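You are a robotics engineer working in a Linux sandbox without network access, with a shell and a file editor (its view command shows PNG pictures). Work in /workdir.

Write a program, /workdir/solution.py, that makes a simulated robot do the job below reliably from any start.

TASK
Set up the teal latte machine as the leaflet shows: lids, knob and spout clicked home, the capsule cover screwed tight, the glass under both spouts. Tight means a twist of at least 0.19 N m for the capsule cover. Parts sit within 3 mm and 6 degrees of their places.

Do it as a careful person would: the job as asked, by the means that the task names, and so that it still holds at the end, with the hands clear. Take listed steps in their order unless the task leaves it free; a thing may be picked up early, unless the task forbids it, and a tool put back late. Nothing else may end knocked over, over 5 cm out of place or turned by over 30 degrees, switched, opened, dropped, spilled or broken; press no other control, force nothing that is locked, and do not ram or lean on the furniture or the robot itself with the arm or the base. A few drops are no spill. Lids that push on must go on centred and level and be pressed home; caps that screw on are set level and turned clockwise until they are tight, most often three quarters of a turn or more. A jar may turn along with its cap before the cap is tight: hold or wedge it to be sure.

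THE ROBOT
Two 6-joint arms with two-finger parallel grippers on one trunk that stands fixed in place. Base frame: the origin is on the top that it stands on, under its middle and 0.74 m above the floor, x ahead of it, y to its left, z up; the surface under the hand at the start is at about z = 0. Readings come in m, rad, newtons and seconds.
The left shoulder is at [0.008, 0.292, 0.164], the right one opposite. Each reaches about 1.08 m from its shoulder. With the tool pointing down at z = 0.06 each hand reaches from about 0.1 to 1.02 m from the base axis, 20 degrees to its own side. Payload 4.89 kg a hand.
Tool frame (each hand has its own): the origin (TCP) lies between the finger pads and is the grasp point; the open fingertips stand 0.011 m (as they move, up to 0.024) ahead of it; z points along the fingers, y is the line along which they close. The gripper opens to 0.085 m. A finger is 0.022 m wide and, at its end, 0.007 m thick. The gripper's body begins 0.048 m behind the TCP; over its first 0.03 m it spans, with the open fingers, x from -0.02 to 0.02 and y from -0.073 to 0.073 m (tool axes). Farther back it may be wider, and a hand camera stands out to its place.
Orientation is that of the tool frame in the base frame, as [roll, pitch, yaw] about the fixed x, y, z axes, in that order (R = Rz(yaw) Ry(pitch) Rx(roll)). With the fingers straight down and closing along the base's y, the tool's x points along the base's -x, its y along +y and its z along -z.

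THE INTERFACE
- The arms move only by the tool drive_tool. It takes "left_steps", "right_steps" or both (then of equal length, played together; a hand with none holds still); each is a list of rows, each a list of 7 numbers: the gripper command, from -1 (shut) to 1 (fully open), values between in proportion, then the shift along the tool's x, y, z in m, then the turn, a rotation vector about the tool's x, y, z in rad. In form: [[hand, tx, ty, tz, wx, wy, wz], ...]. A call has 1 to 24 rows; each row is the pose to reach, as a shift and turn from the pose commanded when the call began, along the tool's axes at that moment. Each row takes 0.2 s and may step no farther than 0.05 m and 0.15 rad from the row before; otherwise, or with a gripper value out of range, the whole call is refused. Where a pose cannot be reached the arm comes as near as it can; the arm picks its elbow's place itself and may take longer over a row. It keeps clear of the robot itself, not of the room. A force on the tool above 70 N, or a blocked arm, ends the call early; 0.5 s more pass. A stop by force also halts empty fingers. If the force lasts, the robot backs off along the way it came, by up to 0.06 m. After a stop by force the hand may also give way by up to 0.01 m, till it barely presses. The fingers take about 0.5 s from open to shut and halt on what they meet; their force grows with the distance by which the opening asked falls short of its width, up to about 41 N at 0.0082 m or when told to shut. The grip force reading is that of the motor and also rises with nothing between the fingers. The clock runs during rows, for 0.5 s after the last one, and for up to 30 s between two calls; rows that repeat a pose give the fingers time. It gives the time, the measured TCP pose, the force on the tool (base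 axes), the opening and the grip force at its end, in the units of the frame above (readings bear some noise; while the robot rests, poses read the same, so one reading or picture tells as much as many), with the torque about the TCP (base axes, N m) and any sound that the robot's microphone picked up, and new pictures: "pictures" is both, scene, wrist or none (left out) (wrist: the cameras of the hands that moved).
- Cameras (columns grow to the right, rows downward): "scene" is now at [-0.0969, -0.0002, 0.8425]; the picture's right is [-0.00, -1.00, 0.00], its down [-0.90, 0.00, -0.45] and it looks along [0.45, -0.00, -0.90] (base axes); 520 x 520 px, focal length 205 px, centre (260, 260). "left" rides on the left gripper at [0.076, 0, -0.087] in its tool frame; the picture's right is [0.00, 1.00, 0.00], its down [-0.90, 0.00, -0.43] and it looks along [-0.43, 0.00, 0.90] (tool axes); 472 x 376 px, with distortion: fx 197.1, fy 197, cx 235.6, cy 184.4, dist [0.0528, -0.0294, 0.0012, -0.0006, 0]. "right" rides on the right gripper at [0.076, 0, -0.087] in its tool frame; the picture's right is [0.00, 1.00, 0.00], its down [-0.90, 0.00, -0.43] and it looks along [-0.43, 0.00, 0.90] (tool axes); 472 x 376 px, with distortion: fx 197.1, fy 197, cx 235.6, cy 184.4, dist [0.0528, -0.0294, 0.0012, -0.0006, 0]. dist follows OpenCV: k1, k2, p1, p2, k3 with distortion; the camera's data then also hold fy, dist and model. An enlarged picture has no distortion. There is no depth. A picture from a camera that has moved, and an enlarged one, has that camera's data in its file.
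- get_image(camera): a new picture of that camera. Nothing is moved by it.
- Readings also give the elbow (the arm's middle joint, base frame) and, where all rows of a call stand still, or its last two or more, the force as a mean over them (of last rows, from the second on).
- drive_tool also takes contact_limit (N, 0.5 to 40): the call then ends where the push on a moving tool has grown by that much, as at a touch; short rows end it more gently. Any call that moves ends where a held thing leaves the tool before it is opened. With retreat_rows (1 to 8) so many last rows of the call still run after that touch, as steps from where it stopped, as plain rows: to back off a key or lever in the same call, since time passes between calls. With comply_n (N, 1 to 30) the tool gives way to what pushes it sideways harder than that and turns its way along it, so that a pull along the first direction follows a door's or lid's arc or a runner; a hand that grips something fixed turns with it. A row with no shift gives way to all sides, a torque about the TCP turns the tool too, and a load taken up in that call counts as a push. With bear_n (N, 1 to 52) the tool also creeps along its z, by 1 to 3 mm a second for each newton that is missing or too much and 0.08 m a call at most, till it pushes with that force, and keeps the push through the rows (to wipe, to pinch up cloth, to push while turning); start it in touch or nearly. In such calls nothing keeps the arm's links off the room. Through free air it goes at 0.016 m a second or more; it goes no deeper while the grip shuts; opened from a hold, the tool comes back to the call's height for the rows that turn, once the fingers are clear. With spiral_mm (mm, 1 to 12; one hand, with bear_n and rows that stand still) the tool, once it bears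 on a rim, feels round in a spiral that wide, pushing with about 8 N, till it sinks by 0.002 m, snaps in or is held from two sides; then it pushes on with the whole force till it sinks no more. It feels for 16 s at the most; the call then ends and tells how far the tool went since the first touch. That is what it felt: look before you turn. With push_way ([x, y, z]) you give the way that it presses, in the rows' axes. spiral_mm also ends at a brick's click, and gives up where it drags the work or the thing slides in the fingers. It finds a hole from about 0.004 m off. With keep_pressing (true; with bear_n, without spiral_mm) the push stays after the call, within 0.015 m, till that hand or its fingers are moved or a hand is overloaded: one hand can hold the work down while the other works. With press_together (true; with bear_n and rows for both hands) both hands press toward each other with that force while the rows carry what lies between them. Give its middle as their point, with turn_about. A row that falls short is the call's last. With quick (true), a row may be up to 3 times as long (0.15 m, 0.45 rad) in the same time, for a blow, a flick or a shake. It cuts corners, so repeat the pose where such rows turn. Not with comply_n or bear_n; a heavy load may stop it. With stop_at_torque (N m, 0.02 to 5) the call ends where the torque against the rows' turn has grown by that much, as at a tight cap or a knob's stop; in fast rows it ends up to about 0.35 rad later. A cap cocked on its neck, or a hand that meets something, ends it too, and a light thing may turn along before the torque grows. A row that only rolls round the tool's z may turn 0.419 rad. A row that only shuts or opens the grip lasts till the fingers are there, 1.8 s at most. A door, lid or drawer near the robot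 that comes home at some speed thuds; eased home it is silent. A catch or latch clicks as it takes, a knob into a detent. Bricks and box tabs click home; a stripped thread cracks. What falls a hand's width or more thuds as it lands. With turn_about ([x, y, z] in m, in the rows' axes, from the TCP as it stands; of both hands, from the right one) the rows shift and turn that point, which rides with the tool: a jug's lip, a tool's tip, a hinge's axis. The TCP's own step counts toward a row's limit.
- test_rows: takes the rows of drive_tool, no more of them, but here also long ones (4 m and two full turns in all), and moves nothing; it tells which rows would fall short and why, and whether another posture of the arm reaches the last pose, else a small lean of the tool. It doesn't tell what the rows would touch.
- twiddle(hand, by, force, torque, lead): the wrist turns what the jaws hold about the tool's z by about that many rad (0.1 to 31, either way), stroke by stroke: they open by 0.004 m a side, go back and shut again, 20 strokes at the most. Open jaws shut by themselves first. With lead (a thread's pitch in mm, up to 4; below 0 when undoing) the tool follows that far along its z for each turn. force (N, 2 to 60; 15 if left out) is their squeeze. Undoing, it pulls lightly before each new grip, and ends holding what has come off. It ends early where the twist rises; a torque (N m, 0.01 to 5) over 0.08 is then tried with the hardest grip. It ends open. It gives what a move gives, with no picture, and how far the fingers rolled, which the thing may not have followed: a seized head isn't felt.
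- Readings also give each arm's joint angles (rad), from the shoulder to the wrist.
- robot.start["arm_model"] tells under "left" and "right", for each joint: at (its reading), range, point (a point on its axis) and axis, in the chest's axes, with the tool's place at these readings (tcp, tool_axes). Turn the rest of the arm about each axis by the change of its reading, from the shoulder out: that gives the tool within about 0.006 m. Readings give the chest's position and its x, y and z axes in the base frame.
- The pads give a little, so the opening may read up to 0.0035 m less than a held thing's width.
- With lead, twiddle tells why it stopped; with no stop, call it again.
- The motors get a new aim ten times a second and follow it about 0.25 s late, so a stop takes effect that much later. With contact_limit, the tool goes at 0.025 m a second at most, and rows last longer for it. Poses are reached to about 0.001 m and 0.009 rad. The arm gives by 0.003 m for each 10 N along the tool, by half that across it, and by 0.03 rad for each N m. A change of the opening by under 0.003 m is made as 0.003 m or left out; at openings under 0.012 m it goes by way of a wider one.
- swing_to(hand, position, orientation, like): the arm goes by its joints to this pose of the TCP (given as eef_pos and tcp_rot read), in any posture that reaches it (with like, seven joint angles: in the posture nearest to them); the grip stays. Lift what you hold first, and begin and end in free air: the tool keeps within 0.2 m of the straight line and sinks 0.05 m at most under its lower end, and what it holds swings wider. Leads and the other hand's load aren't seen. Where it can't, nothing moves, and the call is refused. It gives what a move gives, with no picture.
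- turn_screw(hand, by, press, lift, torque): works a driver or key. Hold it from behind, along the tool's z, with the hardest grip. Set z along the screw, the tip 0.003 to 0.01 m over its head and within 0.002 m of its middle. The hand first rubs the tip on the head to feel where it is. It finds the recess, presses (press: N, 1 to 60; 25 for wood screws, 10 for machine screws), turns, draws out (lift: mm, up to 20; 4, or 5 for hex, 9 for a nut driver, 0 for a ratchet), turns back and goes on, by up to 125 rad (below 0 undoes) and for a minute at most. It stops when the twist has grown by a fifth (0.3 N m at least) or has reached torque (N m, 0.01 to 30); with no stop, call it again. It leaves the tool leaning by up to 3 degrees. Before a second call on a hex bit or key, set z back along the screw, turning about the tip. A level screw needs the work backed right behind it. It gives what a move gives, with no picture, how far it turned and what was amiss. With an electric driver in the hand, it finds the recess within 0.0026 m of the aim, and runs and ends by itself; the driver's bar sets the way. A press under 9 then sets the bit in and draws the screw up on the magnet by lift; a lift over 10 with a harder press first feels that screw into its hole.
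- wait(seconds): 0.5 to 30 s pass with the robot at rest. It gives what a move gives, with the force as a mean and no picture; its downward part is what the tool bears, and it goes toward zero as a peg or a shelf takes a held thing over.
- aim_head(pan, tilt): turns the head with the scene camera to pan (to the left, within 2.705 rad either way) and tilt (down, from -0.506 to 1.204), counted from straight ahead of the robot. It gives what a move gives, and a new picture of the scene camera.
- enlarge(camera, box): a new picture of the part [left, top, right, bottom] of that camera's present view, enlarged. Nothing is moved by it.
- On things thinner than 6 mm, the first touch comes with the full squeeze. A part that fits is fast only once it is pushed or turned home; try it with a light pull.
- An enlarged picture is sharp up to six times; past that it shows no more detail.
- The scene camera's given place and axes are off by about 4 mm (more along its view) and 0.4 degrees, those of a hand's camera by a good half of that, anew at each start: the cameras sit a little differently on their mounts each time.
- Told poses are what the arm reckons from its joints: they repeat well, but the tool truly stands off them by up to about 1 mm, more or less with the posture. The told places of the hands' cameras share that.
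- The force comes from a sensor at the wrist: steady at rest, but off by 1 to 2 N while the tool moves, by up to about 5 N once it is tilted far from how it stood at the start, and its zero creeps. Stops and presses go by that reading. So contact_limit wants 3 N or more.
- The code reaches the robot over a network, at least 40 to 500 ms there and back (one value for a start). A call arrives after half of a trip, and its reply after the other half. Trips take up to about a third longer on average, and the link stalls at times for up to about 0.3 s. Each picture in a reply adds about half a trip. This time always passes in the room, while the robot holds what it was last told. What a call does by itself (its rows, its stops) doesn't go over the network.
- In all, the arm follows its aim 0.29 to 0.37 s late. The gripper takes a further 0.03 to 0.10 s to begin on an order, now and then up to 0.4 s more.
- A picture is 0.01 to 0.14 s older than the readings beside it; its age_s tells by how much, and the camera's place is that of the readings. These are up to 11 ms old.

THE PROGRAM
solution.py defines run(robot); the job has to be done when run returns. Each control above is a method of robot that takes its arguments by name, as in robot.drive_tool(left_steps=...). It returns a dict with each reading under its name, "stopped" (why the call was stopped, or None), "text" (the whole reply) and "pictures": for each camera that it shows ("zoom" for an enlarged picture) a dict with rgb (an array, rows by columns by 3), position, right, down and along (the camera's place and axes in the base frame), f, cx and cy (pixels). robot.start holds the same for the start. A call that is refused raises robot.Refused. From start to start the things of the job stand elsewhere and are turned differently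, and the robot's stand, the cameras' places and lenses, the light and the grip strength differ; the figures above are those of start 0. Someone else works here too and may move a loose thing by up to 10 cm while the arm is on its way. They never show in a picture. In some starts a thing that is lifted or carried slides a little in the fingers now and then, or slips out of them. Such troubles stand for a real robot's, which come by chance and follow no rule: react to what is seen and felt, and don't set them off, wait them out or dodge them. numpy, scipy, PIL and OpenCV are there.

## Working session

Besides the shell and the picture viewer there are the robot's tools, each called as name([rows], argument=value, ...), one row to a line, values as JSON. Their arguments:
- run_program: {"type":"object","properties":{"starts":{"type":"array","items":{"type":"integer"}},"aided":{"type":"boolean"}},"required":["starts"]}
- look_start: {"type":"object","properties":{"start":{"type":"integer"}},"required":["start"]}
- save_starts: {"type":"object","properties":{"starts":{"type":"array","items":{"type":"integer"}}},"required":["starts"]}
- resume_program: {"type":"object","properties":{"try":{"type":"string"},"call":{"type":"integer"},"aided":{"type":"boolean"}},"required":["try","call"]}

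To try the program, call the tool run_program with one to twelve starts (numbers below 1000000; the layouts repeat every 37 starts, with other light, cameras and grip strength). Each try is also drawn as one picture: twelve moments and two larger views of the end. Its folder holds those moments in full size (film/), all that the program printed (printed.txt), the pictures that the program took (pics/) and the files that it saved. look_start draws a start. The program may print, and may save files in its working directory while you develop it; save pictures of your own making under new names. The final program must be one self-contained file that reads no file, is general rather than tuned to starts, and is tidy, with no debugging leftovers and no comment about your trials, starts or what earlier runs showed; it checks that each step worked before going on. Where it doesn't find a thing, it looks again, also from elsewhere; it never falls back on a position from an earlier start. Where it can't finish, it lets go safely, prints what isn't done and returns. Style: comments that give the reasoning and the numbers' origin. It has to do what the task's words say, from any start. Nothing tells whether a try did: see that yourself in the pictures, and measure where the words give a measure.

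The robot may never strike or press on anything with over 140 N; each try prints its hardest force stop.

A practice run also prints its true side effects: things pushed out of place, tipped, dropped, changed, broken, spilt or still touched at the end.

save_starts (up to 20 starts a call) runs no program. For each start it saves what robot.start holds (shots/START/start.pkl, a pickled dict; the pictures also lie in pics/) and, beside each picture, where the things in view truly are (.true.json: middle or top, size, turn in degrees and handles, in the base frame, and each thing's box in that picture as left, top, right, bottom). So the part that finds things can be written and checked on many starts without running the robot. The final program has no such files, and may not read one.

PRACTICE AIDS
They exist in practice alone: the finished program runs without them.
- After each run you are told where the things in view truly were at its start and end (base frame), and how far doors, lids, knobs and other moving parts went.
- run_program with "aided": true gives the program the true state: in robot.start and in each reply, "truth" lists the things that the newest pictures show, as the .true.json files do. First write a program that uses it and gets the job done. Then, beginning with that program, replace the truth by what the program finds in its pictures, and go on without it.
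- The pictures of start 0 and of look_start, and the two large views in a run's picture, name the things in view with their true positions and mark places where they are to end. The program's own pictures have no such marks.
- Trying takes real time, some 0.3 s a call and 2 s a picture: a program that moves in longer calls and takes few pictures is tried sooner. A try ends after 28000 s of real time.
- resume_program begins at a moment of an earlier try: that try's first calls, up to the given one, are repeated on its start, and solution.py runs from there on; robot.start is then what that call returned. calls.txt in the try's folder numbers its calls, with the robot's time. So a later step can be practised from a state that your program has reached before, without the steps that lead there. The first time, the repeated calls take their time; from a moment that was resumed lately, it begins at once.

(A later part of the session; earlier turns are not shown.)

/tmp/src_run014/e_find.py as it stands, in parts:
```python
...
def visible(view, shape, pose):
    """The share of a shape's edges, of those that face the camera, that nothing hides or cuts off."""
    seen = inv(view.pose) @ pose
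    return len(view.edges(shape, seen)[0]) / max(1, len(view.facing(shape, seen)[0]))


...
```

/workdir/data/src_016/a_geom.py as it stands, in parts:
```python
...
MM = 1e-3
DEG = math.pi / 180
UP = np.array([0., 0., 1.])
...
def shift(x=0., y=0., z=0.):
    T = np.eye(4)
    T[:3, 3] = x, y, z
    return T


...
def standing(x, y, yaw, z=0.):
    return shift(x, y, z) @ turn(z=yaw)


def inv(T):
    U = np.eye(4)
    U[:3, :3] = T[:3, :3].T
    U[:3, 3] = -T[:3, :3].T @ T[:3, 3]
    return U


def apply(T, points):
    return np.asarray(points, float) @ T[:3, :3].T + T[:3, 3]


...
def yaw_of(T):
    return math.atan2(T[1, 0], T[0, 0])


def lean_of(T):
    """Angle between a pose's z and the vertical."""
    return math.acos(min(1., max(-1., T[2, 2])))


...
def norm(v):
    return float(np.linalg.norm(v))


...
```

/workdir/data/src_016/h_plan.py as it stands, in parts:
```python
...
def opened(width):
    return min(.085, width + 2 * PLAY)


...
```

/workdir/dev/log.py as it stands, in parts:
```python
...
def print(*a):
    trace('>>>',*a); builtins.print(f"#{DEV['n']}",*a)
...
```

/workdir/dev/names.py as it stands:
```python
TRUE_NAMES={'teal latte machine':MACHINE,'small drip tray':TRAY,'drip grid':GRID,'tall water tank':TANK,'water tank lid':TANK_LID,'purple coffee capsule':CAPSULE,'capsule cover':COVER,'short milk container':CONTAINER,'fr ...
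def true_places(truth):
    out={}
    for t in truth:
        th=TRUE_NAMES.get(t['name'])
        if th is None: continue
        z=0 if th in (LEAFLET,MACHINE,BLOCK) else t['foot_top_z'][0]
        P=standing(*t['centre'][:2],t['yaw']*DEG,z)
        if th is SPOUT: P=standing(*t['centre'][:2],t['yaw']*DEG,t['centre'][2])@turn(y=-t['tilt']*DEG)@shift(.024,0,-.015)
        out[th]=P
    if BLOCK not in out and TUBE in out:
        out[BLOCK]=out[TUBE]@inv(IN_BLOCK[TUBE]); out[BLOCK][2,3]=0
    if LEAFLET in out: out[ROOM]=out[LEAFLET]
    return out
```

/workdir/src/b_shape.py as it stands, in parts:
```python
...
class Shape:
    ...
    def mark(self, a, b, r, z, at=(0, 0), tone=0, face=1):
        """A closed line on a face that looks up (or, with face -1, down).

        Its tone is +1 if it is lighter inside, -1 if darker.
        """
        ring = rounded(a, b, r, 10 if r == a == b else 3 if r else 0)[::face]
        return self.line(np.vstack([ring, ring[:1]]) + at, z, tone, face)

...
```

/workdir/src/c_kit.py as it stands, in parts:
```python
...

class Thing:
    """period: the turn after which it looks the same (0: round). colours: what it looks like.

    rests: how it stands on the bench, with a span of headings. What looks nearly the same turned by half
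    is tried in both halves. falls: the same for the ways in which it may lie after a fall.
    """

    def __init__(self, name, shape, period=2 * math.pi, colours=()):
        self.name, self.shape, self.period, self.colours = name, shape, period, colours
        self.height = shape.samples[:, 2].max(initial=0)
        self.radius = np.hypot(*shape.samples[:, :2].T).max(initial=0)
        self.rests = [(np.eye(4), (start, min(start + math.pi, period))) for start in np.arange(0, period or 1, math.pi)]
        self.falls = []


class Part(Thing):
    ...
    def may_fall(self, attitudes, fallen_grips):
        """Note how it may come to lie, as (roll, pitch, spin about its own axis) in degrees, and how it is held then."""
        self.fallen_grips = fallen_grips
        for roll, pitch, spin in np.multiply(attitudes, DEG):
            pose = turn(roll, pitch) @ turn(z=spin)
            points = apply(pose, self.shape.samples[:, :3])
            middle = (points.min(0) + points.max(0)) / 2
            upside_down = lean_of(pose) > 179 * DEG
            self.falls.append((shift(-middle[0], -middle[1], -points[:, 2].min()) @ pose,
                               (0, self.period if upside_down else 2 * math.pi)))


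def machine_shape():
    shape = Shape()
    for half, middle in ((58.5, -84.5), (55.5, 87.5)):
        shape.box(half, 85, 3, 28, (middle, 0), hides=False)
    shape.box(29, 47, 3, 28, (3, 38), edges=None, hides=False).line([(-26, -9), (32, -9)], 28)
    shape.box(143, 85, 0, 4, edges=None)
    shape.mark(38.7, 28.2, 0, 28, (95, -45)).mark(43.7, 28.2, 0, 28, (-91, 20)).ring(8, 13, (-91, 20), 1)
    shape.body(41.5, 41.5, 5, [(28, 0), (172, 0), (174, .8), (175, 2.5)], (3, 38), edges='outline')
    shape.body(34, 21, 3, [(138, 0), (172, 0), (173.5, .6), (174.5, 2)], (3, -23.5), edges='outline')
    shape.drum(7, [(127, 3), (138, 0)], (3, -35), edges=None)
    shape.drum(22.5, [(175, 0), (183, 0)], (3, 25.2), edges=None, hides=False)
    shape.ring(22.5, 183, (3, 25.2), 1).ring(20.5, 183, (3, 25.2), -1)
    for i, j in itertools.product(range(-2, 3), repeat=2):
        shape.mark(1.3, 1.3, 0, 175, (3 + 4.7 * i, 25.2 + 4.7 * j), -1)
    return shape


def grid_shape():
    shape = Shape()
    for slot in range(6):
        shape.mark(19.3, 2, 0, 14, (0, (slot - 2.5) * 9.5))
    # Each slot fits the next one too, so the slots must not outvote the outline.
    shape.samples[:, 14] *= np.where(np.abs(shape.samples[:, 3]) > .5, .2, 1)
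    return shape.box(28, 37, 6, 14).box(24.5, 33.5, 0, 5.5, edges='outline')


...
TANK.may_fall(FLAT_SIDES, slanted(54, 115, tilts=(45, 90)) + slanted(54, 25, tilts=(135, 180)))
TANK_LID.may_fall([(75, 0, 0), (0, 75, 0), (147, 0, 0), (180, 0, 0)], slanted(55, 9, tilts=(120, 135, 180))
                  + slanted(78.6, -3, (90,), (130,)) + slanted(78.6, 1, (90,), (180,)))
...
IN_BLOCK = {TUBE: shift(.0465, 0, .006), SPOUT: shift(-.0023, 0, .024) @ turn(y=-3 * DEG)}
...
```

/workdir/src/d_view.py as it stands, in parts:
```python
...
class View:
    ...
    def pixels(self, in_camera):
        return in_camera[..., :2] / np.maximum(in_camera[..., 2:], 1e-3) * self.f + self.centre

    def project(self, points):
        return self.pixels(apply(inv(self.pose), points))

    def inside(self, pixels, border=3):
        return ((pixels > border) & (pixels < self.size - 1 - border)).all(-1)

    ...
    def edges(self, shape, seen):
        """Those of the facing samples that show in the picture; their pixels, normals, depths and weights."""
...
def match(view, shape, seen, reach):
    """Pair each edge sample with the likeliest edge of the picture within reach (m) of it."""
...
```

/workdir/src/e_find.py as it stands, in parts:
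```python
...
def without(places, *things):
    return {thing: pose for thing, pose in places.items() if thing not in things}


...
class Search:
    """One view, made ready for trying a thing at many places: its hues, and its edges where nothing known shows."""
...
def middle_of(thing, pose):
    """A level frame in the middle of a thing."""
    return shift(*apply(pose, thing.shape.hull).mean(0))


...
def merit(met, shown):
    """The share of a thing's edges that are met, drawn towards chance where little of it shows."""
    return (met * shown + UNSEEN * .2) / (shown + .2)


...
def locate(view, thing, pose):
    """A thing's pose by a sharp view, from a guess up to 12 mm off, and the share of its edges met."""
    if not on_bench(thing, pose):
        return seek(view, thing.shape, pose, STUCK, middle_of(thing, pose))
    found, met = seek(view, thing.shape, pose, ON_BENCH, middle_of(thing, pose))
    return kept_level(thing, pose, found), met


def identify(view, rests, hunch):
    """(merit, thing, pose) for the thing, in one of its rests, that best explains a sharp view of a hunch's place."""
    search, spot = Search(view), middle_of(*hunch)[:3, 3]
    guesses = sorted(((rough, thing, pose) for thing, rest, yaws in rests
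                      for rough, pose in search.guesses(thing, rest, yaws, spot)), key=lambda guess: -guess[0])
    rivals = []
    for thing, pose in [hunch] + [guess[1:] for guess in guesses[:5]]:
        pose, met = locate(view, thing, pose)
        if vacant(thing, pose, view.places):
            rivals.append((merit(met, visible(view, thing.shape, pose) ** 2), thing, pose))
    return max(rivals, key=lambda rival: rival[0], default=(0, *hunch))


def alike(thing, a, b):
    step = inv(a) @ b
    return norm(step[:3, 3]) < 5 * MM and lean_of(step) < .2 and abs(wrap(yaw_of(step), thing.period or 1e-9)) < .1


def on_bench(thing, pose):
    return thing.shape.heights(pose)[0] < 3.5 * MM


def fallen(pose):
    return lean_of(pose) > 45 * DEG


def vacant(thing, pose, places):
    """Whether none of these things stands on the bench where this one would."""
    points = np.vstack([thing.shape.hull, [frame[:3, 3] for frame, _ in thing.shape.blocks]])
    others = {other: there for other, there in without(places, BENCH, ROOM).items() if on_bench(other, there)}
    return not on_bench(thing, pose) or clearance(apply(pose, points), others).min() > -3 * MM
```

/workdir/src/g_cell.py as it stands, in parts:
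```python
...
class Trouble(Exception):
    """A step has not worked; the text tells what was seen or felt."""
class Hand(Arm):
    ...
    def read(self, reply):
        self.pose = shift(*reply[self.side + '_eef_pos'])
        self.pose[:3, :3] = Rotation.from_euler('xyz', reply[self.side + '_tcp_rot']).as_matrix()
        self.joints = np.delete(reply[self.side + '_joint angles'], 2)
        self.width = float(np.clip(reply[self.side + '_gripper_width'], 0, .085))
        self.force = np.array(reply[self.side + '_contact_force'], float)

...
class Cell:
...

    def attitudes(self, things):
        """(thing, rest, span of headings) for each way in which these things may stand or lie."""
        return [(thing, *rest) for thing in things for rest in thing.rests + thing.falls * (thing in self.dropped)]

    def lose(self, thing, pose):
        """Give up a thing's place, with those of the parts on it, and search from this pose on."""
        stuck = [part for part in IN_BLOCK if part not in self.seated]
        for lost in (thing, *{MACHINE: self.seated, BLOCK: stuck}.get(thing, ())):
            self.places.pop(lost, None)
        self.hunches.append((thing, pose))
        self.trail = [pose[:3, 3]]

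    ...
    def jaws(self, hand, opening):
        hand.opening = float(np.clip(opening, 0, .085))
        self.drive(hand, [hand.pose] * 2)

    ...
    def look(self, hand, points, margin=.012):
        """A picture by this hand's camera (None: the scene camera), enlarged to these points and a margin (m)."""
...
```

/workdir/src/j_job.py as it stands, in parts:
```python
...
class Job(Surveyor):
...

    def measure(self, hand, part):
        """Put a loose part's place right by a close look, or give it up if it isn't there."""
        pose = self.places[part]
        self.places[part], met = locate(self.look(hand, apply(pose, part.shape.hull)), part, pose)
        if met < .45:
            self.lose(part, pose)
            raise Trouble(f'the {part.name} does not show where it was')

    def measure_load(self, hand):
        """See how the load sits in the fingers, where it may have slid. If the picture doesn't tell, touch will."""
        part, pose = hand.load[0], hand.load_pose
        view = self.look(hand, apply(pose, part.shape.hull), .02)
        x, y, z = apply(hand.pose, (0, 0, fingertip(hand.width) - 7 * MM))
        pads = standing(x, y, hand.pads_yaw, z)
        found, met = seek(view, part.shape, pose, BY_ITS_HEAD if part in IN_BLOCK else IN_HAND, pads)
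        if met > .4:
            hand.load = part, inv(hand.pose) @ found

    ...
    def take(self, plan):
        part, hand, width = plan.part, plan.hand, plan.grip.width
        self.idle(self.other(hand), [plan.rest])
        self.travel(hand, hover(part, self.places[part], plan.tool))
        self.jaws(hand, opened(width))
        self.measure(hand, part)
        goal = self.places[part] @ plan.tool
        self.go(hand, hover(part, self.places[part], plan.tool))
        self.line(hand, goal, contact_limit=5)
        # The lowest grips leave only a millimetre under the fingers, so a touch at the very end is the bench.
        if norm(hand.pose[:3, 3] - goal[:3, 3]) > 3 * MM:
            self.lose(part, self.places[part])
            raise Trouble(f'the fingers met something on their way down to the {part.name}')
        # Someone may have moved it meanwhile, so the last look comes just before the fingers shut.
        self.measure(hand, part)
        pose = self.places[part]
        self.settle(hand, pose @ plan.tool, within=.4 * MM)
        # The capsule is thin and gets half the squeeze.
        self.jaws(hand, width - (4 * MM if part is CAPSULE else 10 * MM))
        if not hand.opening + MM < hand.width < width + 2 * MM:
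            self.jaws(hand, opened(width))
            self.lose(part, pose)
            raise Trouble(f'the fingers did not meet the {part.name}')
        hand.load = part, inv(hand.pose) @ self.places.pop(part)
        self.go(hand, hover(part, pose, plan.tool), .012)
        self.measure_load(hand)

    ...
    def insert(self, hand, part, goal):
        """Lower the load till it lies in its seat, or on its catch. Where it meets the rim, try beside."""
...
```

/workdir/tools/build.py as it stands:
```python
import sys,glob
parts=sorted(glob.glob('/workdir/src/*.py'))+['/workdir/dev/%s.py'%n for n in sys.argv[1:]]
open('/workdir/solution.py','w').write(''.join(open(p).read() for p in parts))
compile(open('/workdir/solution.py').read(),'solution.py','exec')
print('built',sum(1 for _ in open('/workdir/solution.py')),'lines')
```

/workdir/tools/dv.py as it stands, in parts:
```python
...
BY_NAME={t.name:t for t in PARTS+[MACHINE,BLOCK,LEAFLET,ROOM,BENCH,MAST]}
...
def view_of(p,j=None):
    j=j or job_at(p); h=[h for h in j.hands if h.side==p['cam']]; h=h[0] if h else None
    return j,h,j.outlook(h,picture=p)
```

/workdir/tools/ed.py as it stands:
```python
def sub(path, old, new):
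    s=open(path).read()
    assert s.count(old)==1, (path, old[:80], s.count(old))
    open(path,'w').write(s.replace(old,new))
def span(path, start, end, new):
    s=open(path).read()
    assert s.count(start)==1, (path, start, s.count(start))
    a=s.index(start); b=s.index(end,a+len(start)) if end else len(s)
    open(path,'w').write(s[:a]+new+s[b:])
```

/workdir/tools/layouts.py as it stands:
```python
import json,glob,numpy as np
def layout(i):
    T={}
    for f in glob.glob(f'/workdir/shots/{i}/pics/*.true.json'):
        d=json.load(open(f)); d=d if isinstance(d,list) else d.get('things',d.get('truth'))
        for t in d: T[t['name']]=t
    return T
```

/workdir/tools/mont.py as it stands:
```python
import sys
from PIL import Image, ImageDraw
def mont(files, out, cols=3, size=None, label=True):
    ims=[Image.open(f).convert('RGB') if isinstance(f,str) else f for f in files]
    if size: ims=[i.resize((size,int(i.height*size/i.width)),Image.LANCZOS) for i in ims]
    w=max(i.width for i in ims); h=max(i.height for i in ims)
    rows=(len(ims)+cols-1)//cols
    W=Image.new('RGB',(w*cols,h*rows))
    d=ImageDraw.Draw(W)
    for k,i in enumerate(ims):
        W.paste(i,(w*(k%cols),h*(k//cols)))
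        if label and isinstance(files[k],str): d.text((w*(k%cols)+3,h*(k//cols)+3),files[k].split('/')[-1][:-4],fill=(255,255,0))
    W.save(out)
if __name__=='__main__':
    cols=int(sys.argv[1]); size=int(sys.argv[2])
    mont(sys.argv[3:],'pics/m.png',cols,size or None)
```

View /workdir/pics/m.png

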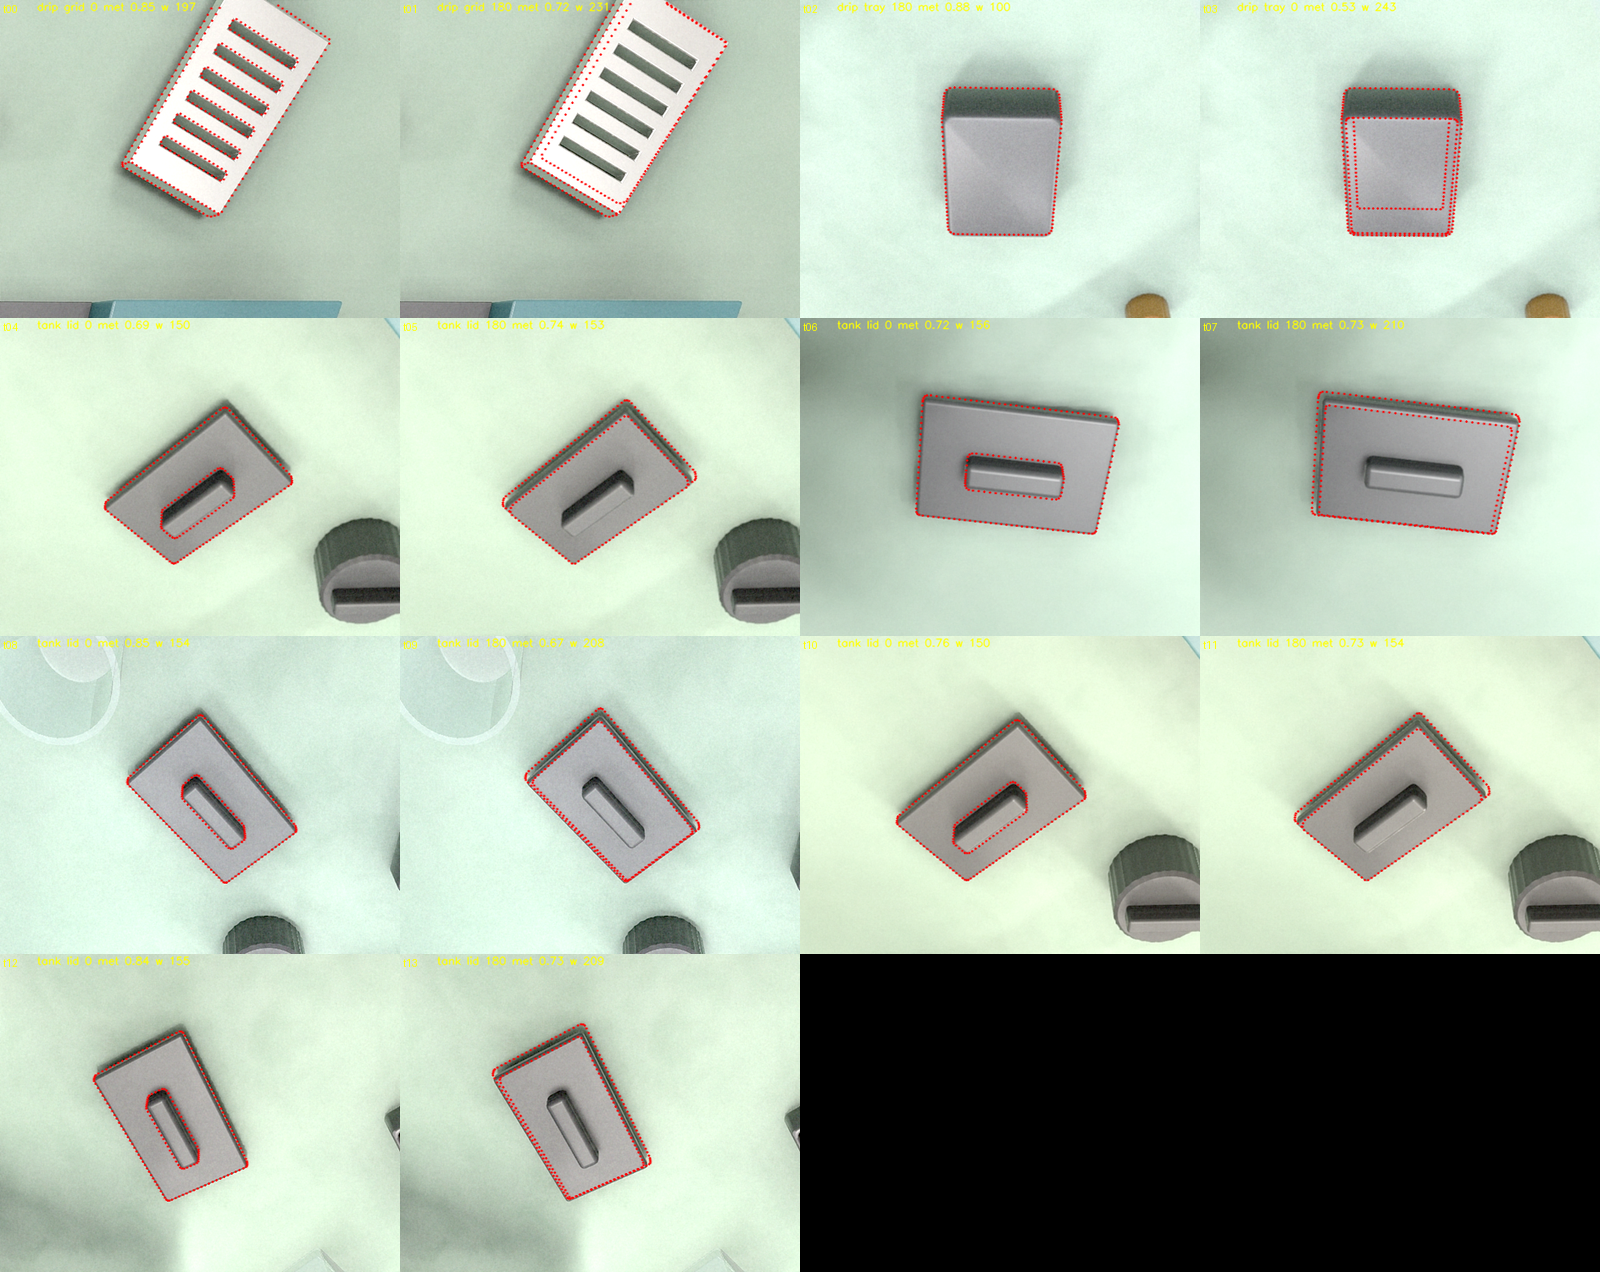

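```bash
cd /workdir && cat > dev/t83.py <<'E'
exec(open('/workdir/tools/dv.py').read())
from collections import defaultdict
R=sum((pickle.load(open(f'/workdir/data/att_{k}.pkl','rb')) for k in sys.argv[1].split(',')),[])
D={(p['run'],p['n']):p for p in pickle.load(open('data/att.pkl','rb'))}
def right(d,r): return abs(r[0]-d['true']['tilt'])<22
def samples(view,thing,pose):
    seen=inv(view.pose)@pose; m=match(view,thing.shape,seen,.8*MM)
    if not m: return None
    px=view.pixels(apply(seen,m['points']))
    gap=((px-m['found'])*m['normals']).sum(1)*m['metres']
    met=m['weight']/m['full']*np.exp(-(gap/np.maximum(.7*MM,1.3*m['metres']))**2)
    return met,m['full'],px*np.median(m['metres'])
for d in R:
    p=dict(D[d['run'],d['n']]); p['rgb']=cv2.imdecode(p['rgb'],cv2.IMREAD_UNCHANGED); j,h,v=view_of(p); th=BY_NAME[d['name']]; v.places=without(v.places,th)
    d['res']=[r+(samples(v,th,r[5]),) for r in d['res']]
pickle.dump(R,open('data/att_s.pkl','wb'))
E
cat > dev/t84.py <<'E'
import pickle,sys,numpy as np
from collections import defaultdict
D=pickle.load(open('/workdir/data/att_s.pkl','rb'))
G=defaultdict(list)
for d in D: G[d['name'],round(d['true']['tilt']/15)*15].append(d)
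def right(d,r): return abs(r[0]-d['true']['tilt'])<22
def ev(r,c,R):
    if r[6] is None: return 0
    met,full,xy=r[6]
    crowd=np.exp(-(np.linalg.norm(xy[:,None]-xy,axis=2)/R)**2)@full
    return ((met-c)*full/crowd).sum()
cols=[(c,R) for R in (.005,.009) for c in (.2,.3,.4)]
print(cols)
for key,S in sorted(G.items()):
    line=f'{key[0]:15s}{key[1]:4d} n={len(S):2d} '
    for c,R in cols:
        ratio=sorted(max([ev(r,c,R) for r in d['res'] if not right(d,r)],default=0)/max(1e-3,max([ev(r,c,R) for r in d['res'] if right(d,r)],default=0)) for d in S)
        line+=str(np.round(np.clip(ratio[-2:],0,9),2)).ljust(13)
    print(line)
E
python3 dev/t83.py a,b && python3 dev/t84.py
```

```text
[(0.2, 0.005), (0.3, 0.005), (0.4, 0.005), (0.2, 0.009), (0.3, 0.009), (0.4, 0.009)]
capsule           0 n=37 [0.92 1.04]  [0.94 1.1 ]  [0.96 1.23]  [1.03 1.16]  [1.05 1.23]  [1.1  1.37]  
capsule cover     0 n=20 [0.4  0.42]  [0.32 0.39]  [0.23 0.35]  [0.48 0.52]  [0.4  0.49]  [0.29 0.44]  
capsule cover    90 n= 8 [0.57 0.71]  [0.5  0.63]  [0.36 0.48]  [0.6  0.73]  [0.52 0.65]  [0.35 0.49]  
capsule cover   150 n= 5 [0.5  0.69]  [0.4  0.59]  [0.23 0.41]  [0.51 0.67]  [0.41 0.57]  [0.24 0.4 ]  
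drip grid         0 n=31 [0.52 0.6 ]  [0.49 0.61]  [0.43 0.64]  [0.67 0.69]  [0.64 0.69]  [0.57 0.69]  
drip tray         0 n=41 [1.02 1.15]  [1.15 1.39]  [1.55 2.1 ]  [1.39 1.48]  [1.61 1.76]  [2.13 2.51]  
drip tray        90 n=21 [0.65 0.66]  [0.51 0.54]  [0.37 0.4 ]  [0.65 0.67]  [0.52 0.54]  [0.37 0.39]  
drip tray       180 n= 2 [0.47 1.07]  [0.17 0.95]  [0.   0.75]  [0.41 0.94]  [0.18 0.85]  [0.  0.7]    
froth knob        0 n=40 [0.67 0.72]  [0.57 0.67]  [0.46 0.61]  [0.68 0.74]  [0.6 0.7]    [0.51 0.65]  
froth knob       90 n= 7 [0.48 0.82]  [0.36 0.49]  [0.17 0.19]  [0.48 0.66]  [0.36 0.39]  [0.17 0.18]  
froth knob      180 n= 3 [0.49 0.56]  [0.42 0.49]  [0.3  0.36]  [0.57 0.64]  [0.47 0.54]  [0.35 0.38]  
frothing lid      0 n=39 [0.42 0.44]  [0.35 0.35]  [0.23 0.24]  [0.38 0.42]  [0.3  0.34]  [0.18 0.23]  
glass             0 n=34 [0.2  0.46]  [0.   0.32]  [0.   0.03]  [0.26 0.59]  [0.   0.44]  [0.   0.11]  
milk container    0 n=36 [1.14 1.34]  [1.25 1.45]  [1.61 1.73]  [1.21 1.48]  [1.33 1.61]  [1.67 1.94]  
milk container   90 n= 3 [0.14 0.24]  [0. 0.]      [0. 0.]      [0.15 0.21]  [0.   0.01]  [0. 0.]      
milk spout       90 n=19 [0.72 0.78]  [0.65 0.74]  [0.52 0.67]  [0.63 0.69]  [0.55 0.64]  [0.42 0.54]  
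milk spout      165 n=10 [0.63 0.64]  [0.47 0.5 ]  [0.22 0.26]  [0.61 0.62]  [0.43 0.47]  [0.17 0.19]  
suction tube     90 n= 2 [0. 0.]      [0. 0.]      [0. 0.]      [0. 0.]      [0. 0.]      [0. 0.]      
tank lid          0 n=36 [0.99 1.05]  [1.02 1.12]  [1.08 1.36]  [0.9  0.93]  [0.93 0.98]  [0.98 1.13]  
tank lid        150 n= 2 [0.47 0.48]  [0.37 0.37]  [0.19 0.21]  [0.47 0.48]  [0.35 0.36]  [0.17 0.19]  
water tank        0 n=31 [1.13 1.19]  [1.04 1.06]  [0.8  0.88]  [1.11 1.3 ]  [1.06 1.16]  [0.88 0.96]  
water tank       90 n= 3 [0.12 0.24]  [0.   0.04]  [0. 0.]      [0.1  0.25]  [0.   0.07]  [0. 0.]      
```

```bash
cd /workdir && python3 - <<'E'
import sys; sys.path.insert(0,'tools')
from ed import sub, span
span('src/e_find.py',"def identify(view, rests, hunch):","def alike(",'''def identify(view, rests, hunch):
    """(merit, thing, pose) for the thing, in one of its rests, that best explains a sharp view of a hunch's place."""
    def fitted(guesses):
        fits = [(thing, *locate(view, thing, pose)) for thing, pose in guesses]
        return [(merit(met, visible(view, thing.shape, pose) ** 2), thing, pose, met)
                for thing, pose, met in fits if vacant(thing, pose, view.places)]

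    def evidence(rival):
        """The edges that are met beyond what a wrong attitude meets. Most things that fall stay upright."""
        _, thing, pose, met = rival
        return view.edges(thing.shape, inv(view.pose) @ pose)[4].sum() * (met - .35) * (1 if fallen(pose) else 1.15)

    search, spot = Search(view), middle_of(*hunch)[:3, 3]
    guesses = sorted(((rough, thing, pose) for thing, rest, yaws in rests
                      for rough, pose in search.guesses(thing, rest, yaws, spot)), key=lambda guess: -guess[0])
    rivals = fitted([hunch] + [guess[1:] for guess in guesses[:5]])
    _, best, *_ = max(rivals, key=lambda rival: rival[0], default=(0, None))
    # The share of edges that are met would favour an attitude that shows nothing but an outline.
    rivals += fitted([(thing, pose) for _, thing, pose in guesses[5:] if thing is best])
    return max((rival for rival in rivals if rival[1] is best), key=evidence, default=(0, *hunch))[:3]


''')
span('src/c_kit.py',"            upside_down = lean_of(pose) > 179 * DEG","\n\n\ndef machine_shape",'''            rest = shift(-middle[0], -middle[1], -points[:, 2].min()) @ pose
            self.falls += halves(rest, self.period if lean_of(pose) > 179 * DEG else 2 * math.pi)''')
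sub('src/c_kit.py',"""        self.rests = [(np.eye(4), (start, min(start + math.pi, period))) for start in np.arange(0, period or 1, math.pi)]
        self.falls = []""","""        self.rests, self.falls = halves(np.eye(4), period), []""")
sub('src/c_kit.py','''class Thing:
    """period: the turn after which it looks the same (0: round). colours: what it looks like.

    rests: how it stands on the bench, with a span of headings. What looks nearly the same turned by half
    is tried in both halves. falls: the same for the ways in which it may lie after a fall.
    """
''','''def halves(rest, period):
    """A way to rest on the bench, with spans of headings: much looks nearly the same turned by half."""
    return [(rest, (start, min(start + math.pi, period))) for start in np.arange(0, period or 1, math.pi)]


class Thing:
    """period: the turn after which it looks the same (0: round). colours: what it looks like.

    rests: how it stands on the bench. falls: how it may lie after a fall.
    """
''')
sub('src/c_kit.py',"[(75, 0, 0), (0, 75, 0), (147, 0, 0), (180, 0, 0)]","[(75, 0, 0), (0, 75, 0), (147, 0, 0)]")
sub('src/c_kit.py',"        shape.mark(19.3, 2, 0, 14, (0, (slot - 2.5) * 9.5))","        shape.mark(19.3, 2, 0, 14, (0, (slot - 2.5) * 9.5)).mark(19.3, 2, 0, 0, (0, (slot - 2.5) * 9.5), face=-1)")
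E
grep -n "falls" src/*.py dev/sabo.py; sed -n '/def may_fall/,/^def machine_shape/p' src/c_kit.py; cat tools/ed.py
```

```text
src/c_kit.py:113:    rests: how it stands on the bench. falls: how it may lie after a fall.
src/c_kit.py:120:        self.rests, self.falls = halves(np.eye(4), period), []
src/c_kit.py:146:            self.falls += halves(rest, self.period if lean_of(pose) > 179 * DEG else 2 * math.pi)
src/f_arm.py:174:        slips then falls least far.
src/g_cell.py:116:        return [(thing, *rest) for thing in things for rest in thing.rests + thing.falls * (thing in self.dropped)]
src/h_plan.py:211:        for rest in [np.eye(4)] + [rest for rest, _ in part.falls]:
src/h_plan.py:230:        for rest in sorted([np.eye(4)] + [rest for rest, _ in part.falls], key=lean_of):
dev/sabo.py:8:    for spot in itertools.islice(job.spots(part,hand.load_pose,part.falls[0][0]),0,None,8):
dev/sabo.py:29:    p=copy.copy(part); p.falls=[]; Part.may_fall(p,[att],[]); return p.falls[0][0]
dev/sabo.py:39:            plan=next(filter(None,(job.aside(part,lambda places:(s:=copy.copy(job),setattr(s,'places',places),_lay_plan(s,part,att))[2],r) for r,_ in part.falls if abs(lean_of(r)-lean_of(job.places[part]))<.1)),None)
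    def may_fall(self, attitudes, fallen_grips):
        """Note how it may come to lie, as (roll, pitch, spin about its own axis) in degrees, and how it is held then."""
        self.fallen_grips = fallen_grips
        for roll, pitch, spin in np.multiply(attitudes, DEG):
            pose = turn(roll, pitch) @ turn(z=spin)
            points = apply(pose, self.shape.samples[:, :3])
            middle = (points.min(0) + points.max(0)) / 2
            rest = shift(-middle[0], -middle[1], -points[:, 2].min()) @ pose
            self.falls += halves(rest, self.period if lean_of(pose) > 179 * DEG else 2 * math.pi)


def machine_shape():
def sub(path, old, new):
    s=open(path).read()
    assert s.count(old)==1, (path, old[:80], s.count(old))
    open(path,'w').write(s.replace(old,new))
def span(path, start, end, new):
    s=open(path).read()
    assert s.count(start)==1, (path, start, s.count(start))
    a=s.index(start); b=s.index(end,a+len(start)) if end else len(s)
    open(path,'w').write(s[:a]+new+s[b:])
```

```bash
cd /workdir && python3 - <<'E'
import sys; sys.path.insert(0,'tools')
from ed import sub, span
span('src/c_kit.py',"def halves(rest, period):","class Thing:","")
sub('src/c_kit.py',"    rests: how it stands on the bench. falls: how it may lie after a fall.","    rests: how it stands on the bench, with a span of headings. falls: the same for how it may lie after a fall.")
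sub('src/c_kit.py',"self.rests, self.falls = halves(np.eye(4), period), []","self.rests, self.falls = [(np.eye(4), (0, period))], []")
sub('src/c_kit.py',"self.falls += halves(rest, self.period if lean_of(pose) > 179 * DEG else 2 * math.pi)","self.falls.append((rest, (0, self.period if lean_of(pose) > 179 * DEG else 2 * math.pi)))")
span('src/g_cell.py',"    def attitudes(self, things):","    def lose(",'''    def attitudes(self, things):
        """(thing, rest, span of headings) for each way in which these things may stand or lie.

        Much looks nearly the same turned by half, so each half turn counts as a way of its own.
        """
        return [(thing, rest, (start, min(start + math.pi, last))) for thing in things
                for rest, (first, last) in thing.rests + thing.falls * (thing in self.dropped)
                for start in np.arange(first, max(last, first + DEG), math.pi)]

''')
span('src/j_job.py',"    def measure(self, hand, part):","    def measure_load(",'''    def measure(self, hand, part, afresh=False):
        """Put a loose part's place right by a close look, or give it up if it isn't there."""
        pose = self.places[part]
        view = self.look(hand, apply(pose, part.shape.hull))
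        view.places = without(self.places, part)
        if afresh:
            # From some sides, one attitude can't be told from another.
            _, _, self.places[part] = identify(view, self.attitudes([part]), (part, pose))
            if norm((inv(pose) @ self.places[part])[:3, 2] - UP) > .5:
                raise Trouble(f'the {part.name} lies otherwise than it seemed')
        self.places[part], met = locate(view, part, pose)
        if met < .45:
            self.lose(part, pose)
            raise Trouble(f'the {part.name} does not show where it was')

''')
sub('src/j_job.py',"""        self.jaws(hand, opened(width))
        self.measure(hand, part)
""","""        self.jaws(hand, opened(width))
        self.measure(hand, part, afresh=fallen(self.places[part]))
""")
E
cat > dev/t85.py <<'E'
# identify end to end on saved pictures
exec(open('/workdir/tools/dv.py').read())
D=pickle.load(open('data/att.pkl','rb'))
names=sys.argv[2:]; groups={}
for p in D:
    if (p['stage']=='measure')==(sys.argv[1]=='m') and any(n in p['name'] for n in names): groups.setdefault((p['name'],round(p['true']['tilt']/15)*15),[]).append(p)
for key,S in sorted(groups.items()):
    res=[]
    for p in S[::max(1,len(S)//20)]:
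        p=dict(p); p['rgb']=cv2.imdecode(p['rgb'],cv2.IMREAD_UNCHANGED); j,h,v=view_of(p); th=BY_NAME[p['name']]
        if th in IN_BLOCK and key[1]<20: continue
        v.places=without(v.places,th); t=p['true']; j.dropped.add(th)
        spot=np.array(t['centre'])
        if not v.inside(v.project(spot),80): continue
        m,_,T=identify(v,j.attitudes([th]),(th,standing(*spot[:2]+(.004,-.003),1.)))
        res.append((m,lean_of(T)/DEG,abs(lean_of(T)/DEG-t['tilt'])<22,round(yaw_of(shift()@np.c_[np.r_[T[:3,2],0],np.zeros((4,3))])/DEG),p['run'][-3:],p['n']))
    if res: print(key,len(res),'merit',np.percentile([r[0] for r in res],[0,10,50]),'wrong',[(round(r[0],2),round(r[1]),r[4],r[5]) for r in res if not r[2]],flush=True)
    if key==('drip tray',90): print([(r[4],r[5],r[3]) for r in res])
E
(python3 dev/t85.py m tray grid 'tank lid' knob cover spout > /tmp/a.txt 2>&1 &) ; time python3 dev/t85.py f tray grid 'tank lid' container capsule; sleep 30; cat /tmp/a.txt
```

```text
('capsule', 0) 37 merit [0.53 0.57 0.68] wrong []
('capsule cover', 0) 20 merit [0.59 0.66 0.72] wrong []
('capsule cover', 90) 8 merit [0.47 0.49 0.53] wrong []
('capsule cover', 150) 5 merit [0.58 0.59 0.62] wrong []
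('drip grid', 0) 31 merit [0.61 0.65 0.73] wrong []
('drip tray', 0) 21 merit [0.47 0.54 0.6 ] wrong []
('drip tray', 90) 21 merit [0.58 0.61 0.79] wrong []
[('153', 103, -87), ('153', 186, 3), ('153', 222, 93), ('153', 260, -87), ('153', 335, -177), ('153', 372, 93), ('153', 529, 4), ('153', 568, 93), ('153', 609, -87), ('153', 672, -176), ('155', 96, -135), ('155', 137, 46), ('155', 177, -134), ('155', 217, 45), ('155', 260, -135), ('155', 294, -134), ('155', 400, -134), ('157', 75, 0), ('157', 161, 91), ('157', 235, 90), ('157', 272, 90)]
('drip tray', 180) 2 merit [0.66 0.68 0.73] wrong []
('milk container', 0) 36 merit [0.51 0.58 0.64] wrong []
('milk container', 90) 3 merit [0.5  0.53 0.62] wrong []
('tank lid', 0) 36 merit [0.58 0.63 0.72] wrong []
('tank lid', 150) 2 merit [0.69 0.69 0.71] wrong []
('capsule cover', 0) 27 merit [0.51 0.57 0.65] wrong []
('capsule cover', 90) 11 merit [0.52 0.53 0.6 ] wrong []
('capsule cover', 105) 1 merit [0.44 0.44 0.44] wrong []
('capsule cover', 150) 6 merit [0.49 0.51 0.66] wrong []
('drip grid', 0) 36 merit [0.62 0.65 0.72] wrong []
('drip tray', 0) 29 merit [0.54 0.58 0.66] wrong []
('drip tray', 90) 22 merit [0.55 0.62 0.75] wrong []
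[('153', 107, -87), ('153', 189, 3), ('153', 225, 93), ('153', 264, 93), ('153', 339, 3), ('153', 375, 93), ('153', 532, 3), ('153', 571, 92), ('153', 613, 93), ('153', 676, 4), ('155', 101, -134), ('155', 141, 46), ('155', 181, -134), ('155', 220, 45), ('155', 265, -134), ('155', 281, -133), ('155', 303, -134), ('155', 407, -134), ('157', 96, 0), ('157', 167, 91), ('157', 242, -90), ('157', 280, 92)]
('drip tray', 180) 4 merit [0.5  0.55 0.71] wrong [(0.5, 0, '157', 131)]
('froth knob', 0) 22 merit [0.74 0.75 0.8 ] wrong []
('froth knob', 90) 12 merit [0.7  0.71 0.77] wrong []
('froth knob', 180) 14 merit [0.65 0.69 0.72] wrong [(0.65, 0, 't82', 1385), (0.69, 0, 't82', 1388)]
('milk spout', 90) 26 merit [0.54 0.55 0.61] wrong []
('tank lid', 0) 22 merit [0.58 0.64 0.69] wrong []
('tank lid', 150) 2 merit [0.45 0.46 0.48] wrong []
real	7m44.120s
user	7m34.768s
sys	0m6.022s
```

```bash
cd /workdir && python3 - <<'E'
import sys; sys.path.insert(0,'tools')
from ed import sub, span
span('src/j_job.py',"        if afresh:","        self.places[part], met = locate(",'''        if afresh:
            # From some sides it can't be told which way a lying part's mouth points.
            lying = [attitude for attitude in self.attitudes([part]) if fallen(attitude[1])]
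            _, _, self.places[part] = identify(view, lying, (part, pose))
            if lean_of(inv(pose) @ self.places[part]) > 30 * DEG:
                raise Trouble(f'the {part.name} lies otherwise than it seemed')
''')
E
ls runs | tail -15; grep -n "spout" runs/016*150*/printed.txt | head -30; cat runs/016*150*/printed.txt | head -60
```

```text
015_start112
015_start114
015_start118
016_start148
016_start149
016_start150
016_start151
016_start152
016_start153
016_start154
016_start155
016_start156
016_start157
016_start158
016_start159
2:#177 Trouble: the milk spout does not show where it was.
3:#195 Trouble: the milk spout does not show where it was.
4:#213 Trouble: the milk spout does not show where it was.
5:#238 Trouble: the milk spout has slipped out of the fingers.
12:#344 TRUTH MOVED milk spout [0.401, -0.218, 0.006] -> [0.431, -0.144, 0.006] tilt 90
13:#345 Trouble: the fingers did not meet the milk spout.
15:#420 TRUTH MOVED milk spout [0.402, -0.214, 0.006] -> [0.415, -0.151, 0.006] tilt 90
16:#421 Trouble: the fingers did not meet the milk spout.
17:#486 TRUTH MOVED milk spout [0.4, -0.22, 0.006] -> [0.425, -0.151, 0.006] tilt 90
18:#487 Trouble: the fingers did not meet the milk spout.
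19:#509 Giving up: the milk spout could not be fitted.
20:#509 Not fitted: ['milk spout']
#103 while laying: the fingers met something on their way down to the frothing lid
#177 Trouble: the milk spout does not show where it was.
#195 Trouble: the milk spout does not show where it was.
#213 Trouble: the milk spout does not show where it was.
#238 Trouble: the milk spout has slipped out of the fingers.
#245 Trouble: no free way for the left hand.
#252 Trouble: no free way for the left hand.
#259 Trouble: no free way for the left hand.
#266 Trouble: no free way for the left hand.
#273 Trouble: no free way for the left hand.
#281 Trouble: no free way for the left hand.
#344 TRUTH MOVED milk spout [0.401, -0.218, 0.006] -> [0.431, -0.144, 0.006] tilt 90
#345 Trouble: the fingers did not meet the milk spout.
#403 Trouble: the right hand was stopped in row 3 (right hand): the force on the tool changed by as much as was asked.
#420 TRUTH MOVED milk spout [0.402, -0.214, 0.006] -> [0.415, -0.151, 0.006] tilt 90
#421 Trouble: the fingers did not meet the milk spout.
#486 TRUTH MOVED milk spout [0.4, -0.22, 0.006] -> [0.425, -0.151, 0.006] tilt 90
#487 Trouble: the fingers did not meet the milk spout.
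#509 Giving up: the milk spout could not be fitted.
#509 Not fitted: ['milk spout']
off: 10
calls 510 time 1023 cpu 153
```

```bash
cd /workdir && (python3 dev/t2.py q 0 1 2 3 4 5 > /tmp/a.txt 2>&1 &) ; time python3 dev/t2.py q 6 7 8 9 10 11; sleep 15; cat /tmp/a.txt; python3 tools/build.py names log; for r in runs/01[0-5]_*; do grep -h "slipped" $r/printed.txt | sed "s|^|$r |"; done | awk '{print $1,$5,$6}' | sort | uniq -c
```

```text
layout 6 [11, 8] start gaps [array([50.]), array([50.])]
['glass for drip tray'] 13 s
layout 7 [11, 8] start gaps [array([50.]), array([41.42])]
[] 9 s
layout 8 [10, 9] start gaps [array([50.]), array([32.59])]
  glass           cost   9.7 left  rest   20,-0.1 tilt  -38 w 52 cam dir    60 goal [260.13 -19.6 ] t 1.9
['drip tray for drip tray', 'capsule cover for capsule cover'] 24 s
layout 9 [10, 8] start gaps [array([50.]), array([22.])]
[] 7 s
layout 10 [10, 7] start gaps [array([50.]), array([50.])]
[] 12 s
layout 11 [11, 8] start gaps [array([24.81]), array([5.7])]
['capsule cover for drip tray'] 8 s
layout 0 [10, 8] start gaps [array([50.]), array([45.75])]
[] 14 s
layout 1 [9, 8] start gaps [array([50.]), array([31.41])]
[] 6 s
layout 2 [6, 9] start gaps [array([50.]), array([50.])]
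  * drip tray       cost  11.3 right rest   20,0.1 tilt   30 w 74 cam dir  -180 goal [280. 280.] t 2.1
['drip tray for drip tray'] 9 s
layout 3 [11, 8] start gaps [array([50.]), array([50.])]
[] 11 s
layout 4 [13, 8] start gaps [array([-5.62]), array([21.44])]
['drip grid for drip grid', 'tank lid for tank lid'] 10 s
layout 5 [12, 8] start gaps [array([50.]), array([5.58])]
[] 8 s
built 2458 lines
      2 runs/013_start74 tank lid
      1 runs/013_start84 tank lid
      1 runs/014_start74 capsule has
      1 runs/014_start80 tank lid
      1 runs/014_start81 frothing lid
      1 runs/014_start82 froth knob
      1 runs/015_start111 froth knob
      1 runs/015_start111 milk container
      1 runs/015_start112 capsule cover
      1 runs/015_start112 capsule has
      1 runs/015_start114 milk spout
      1 runs/015_start114 suction tube
real	1m14.168s
user	1m12.960s
sys	0m0.690s
```

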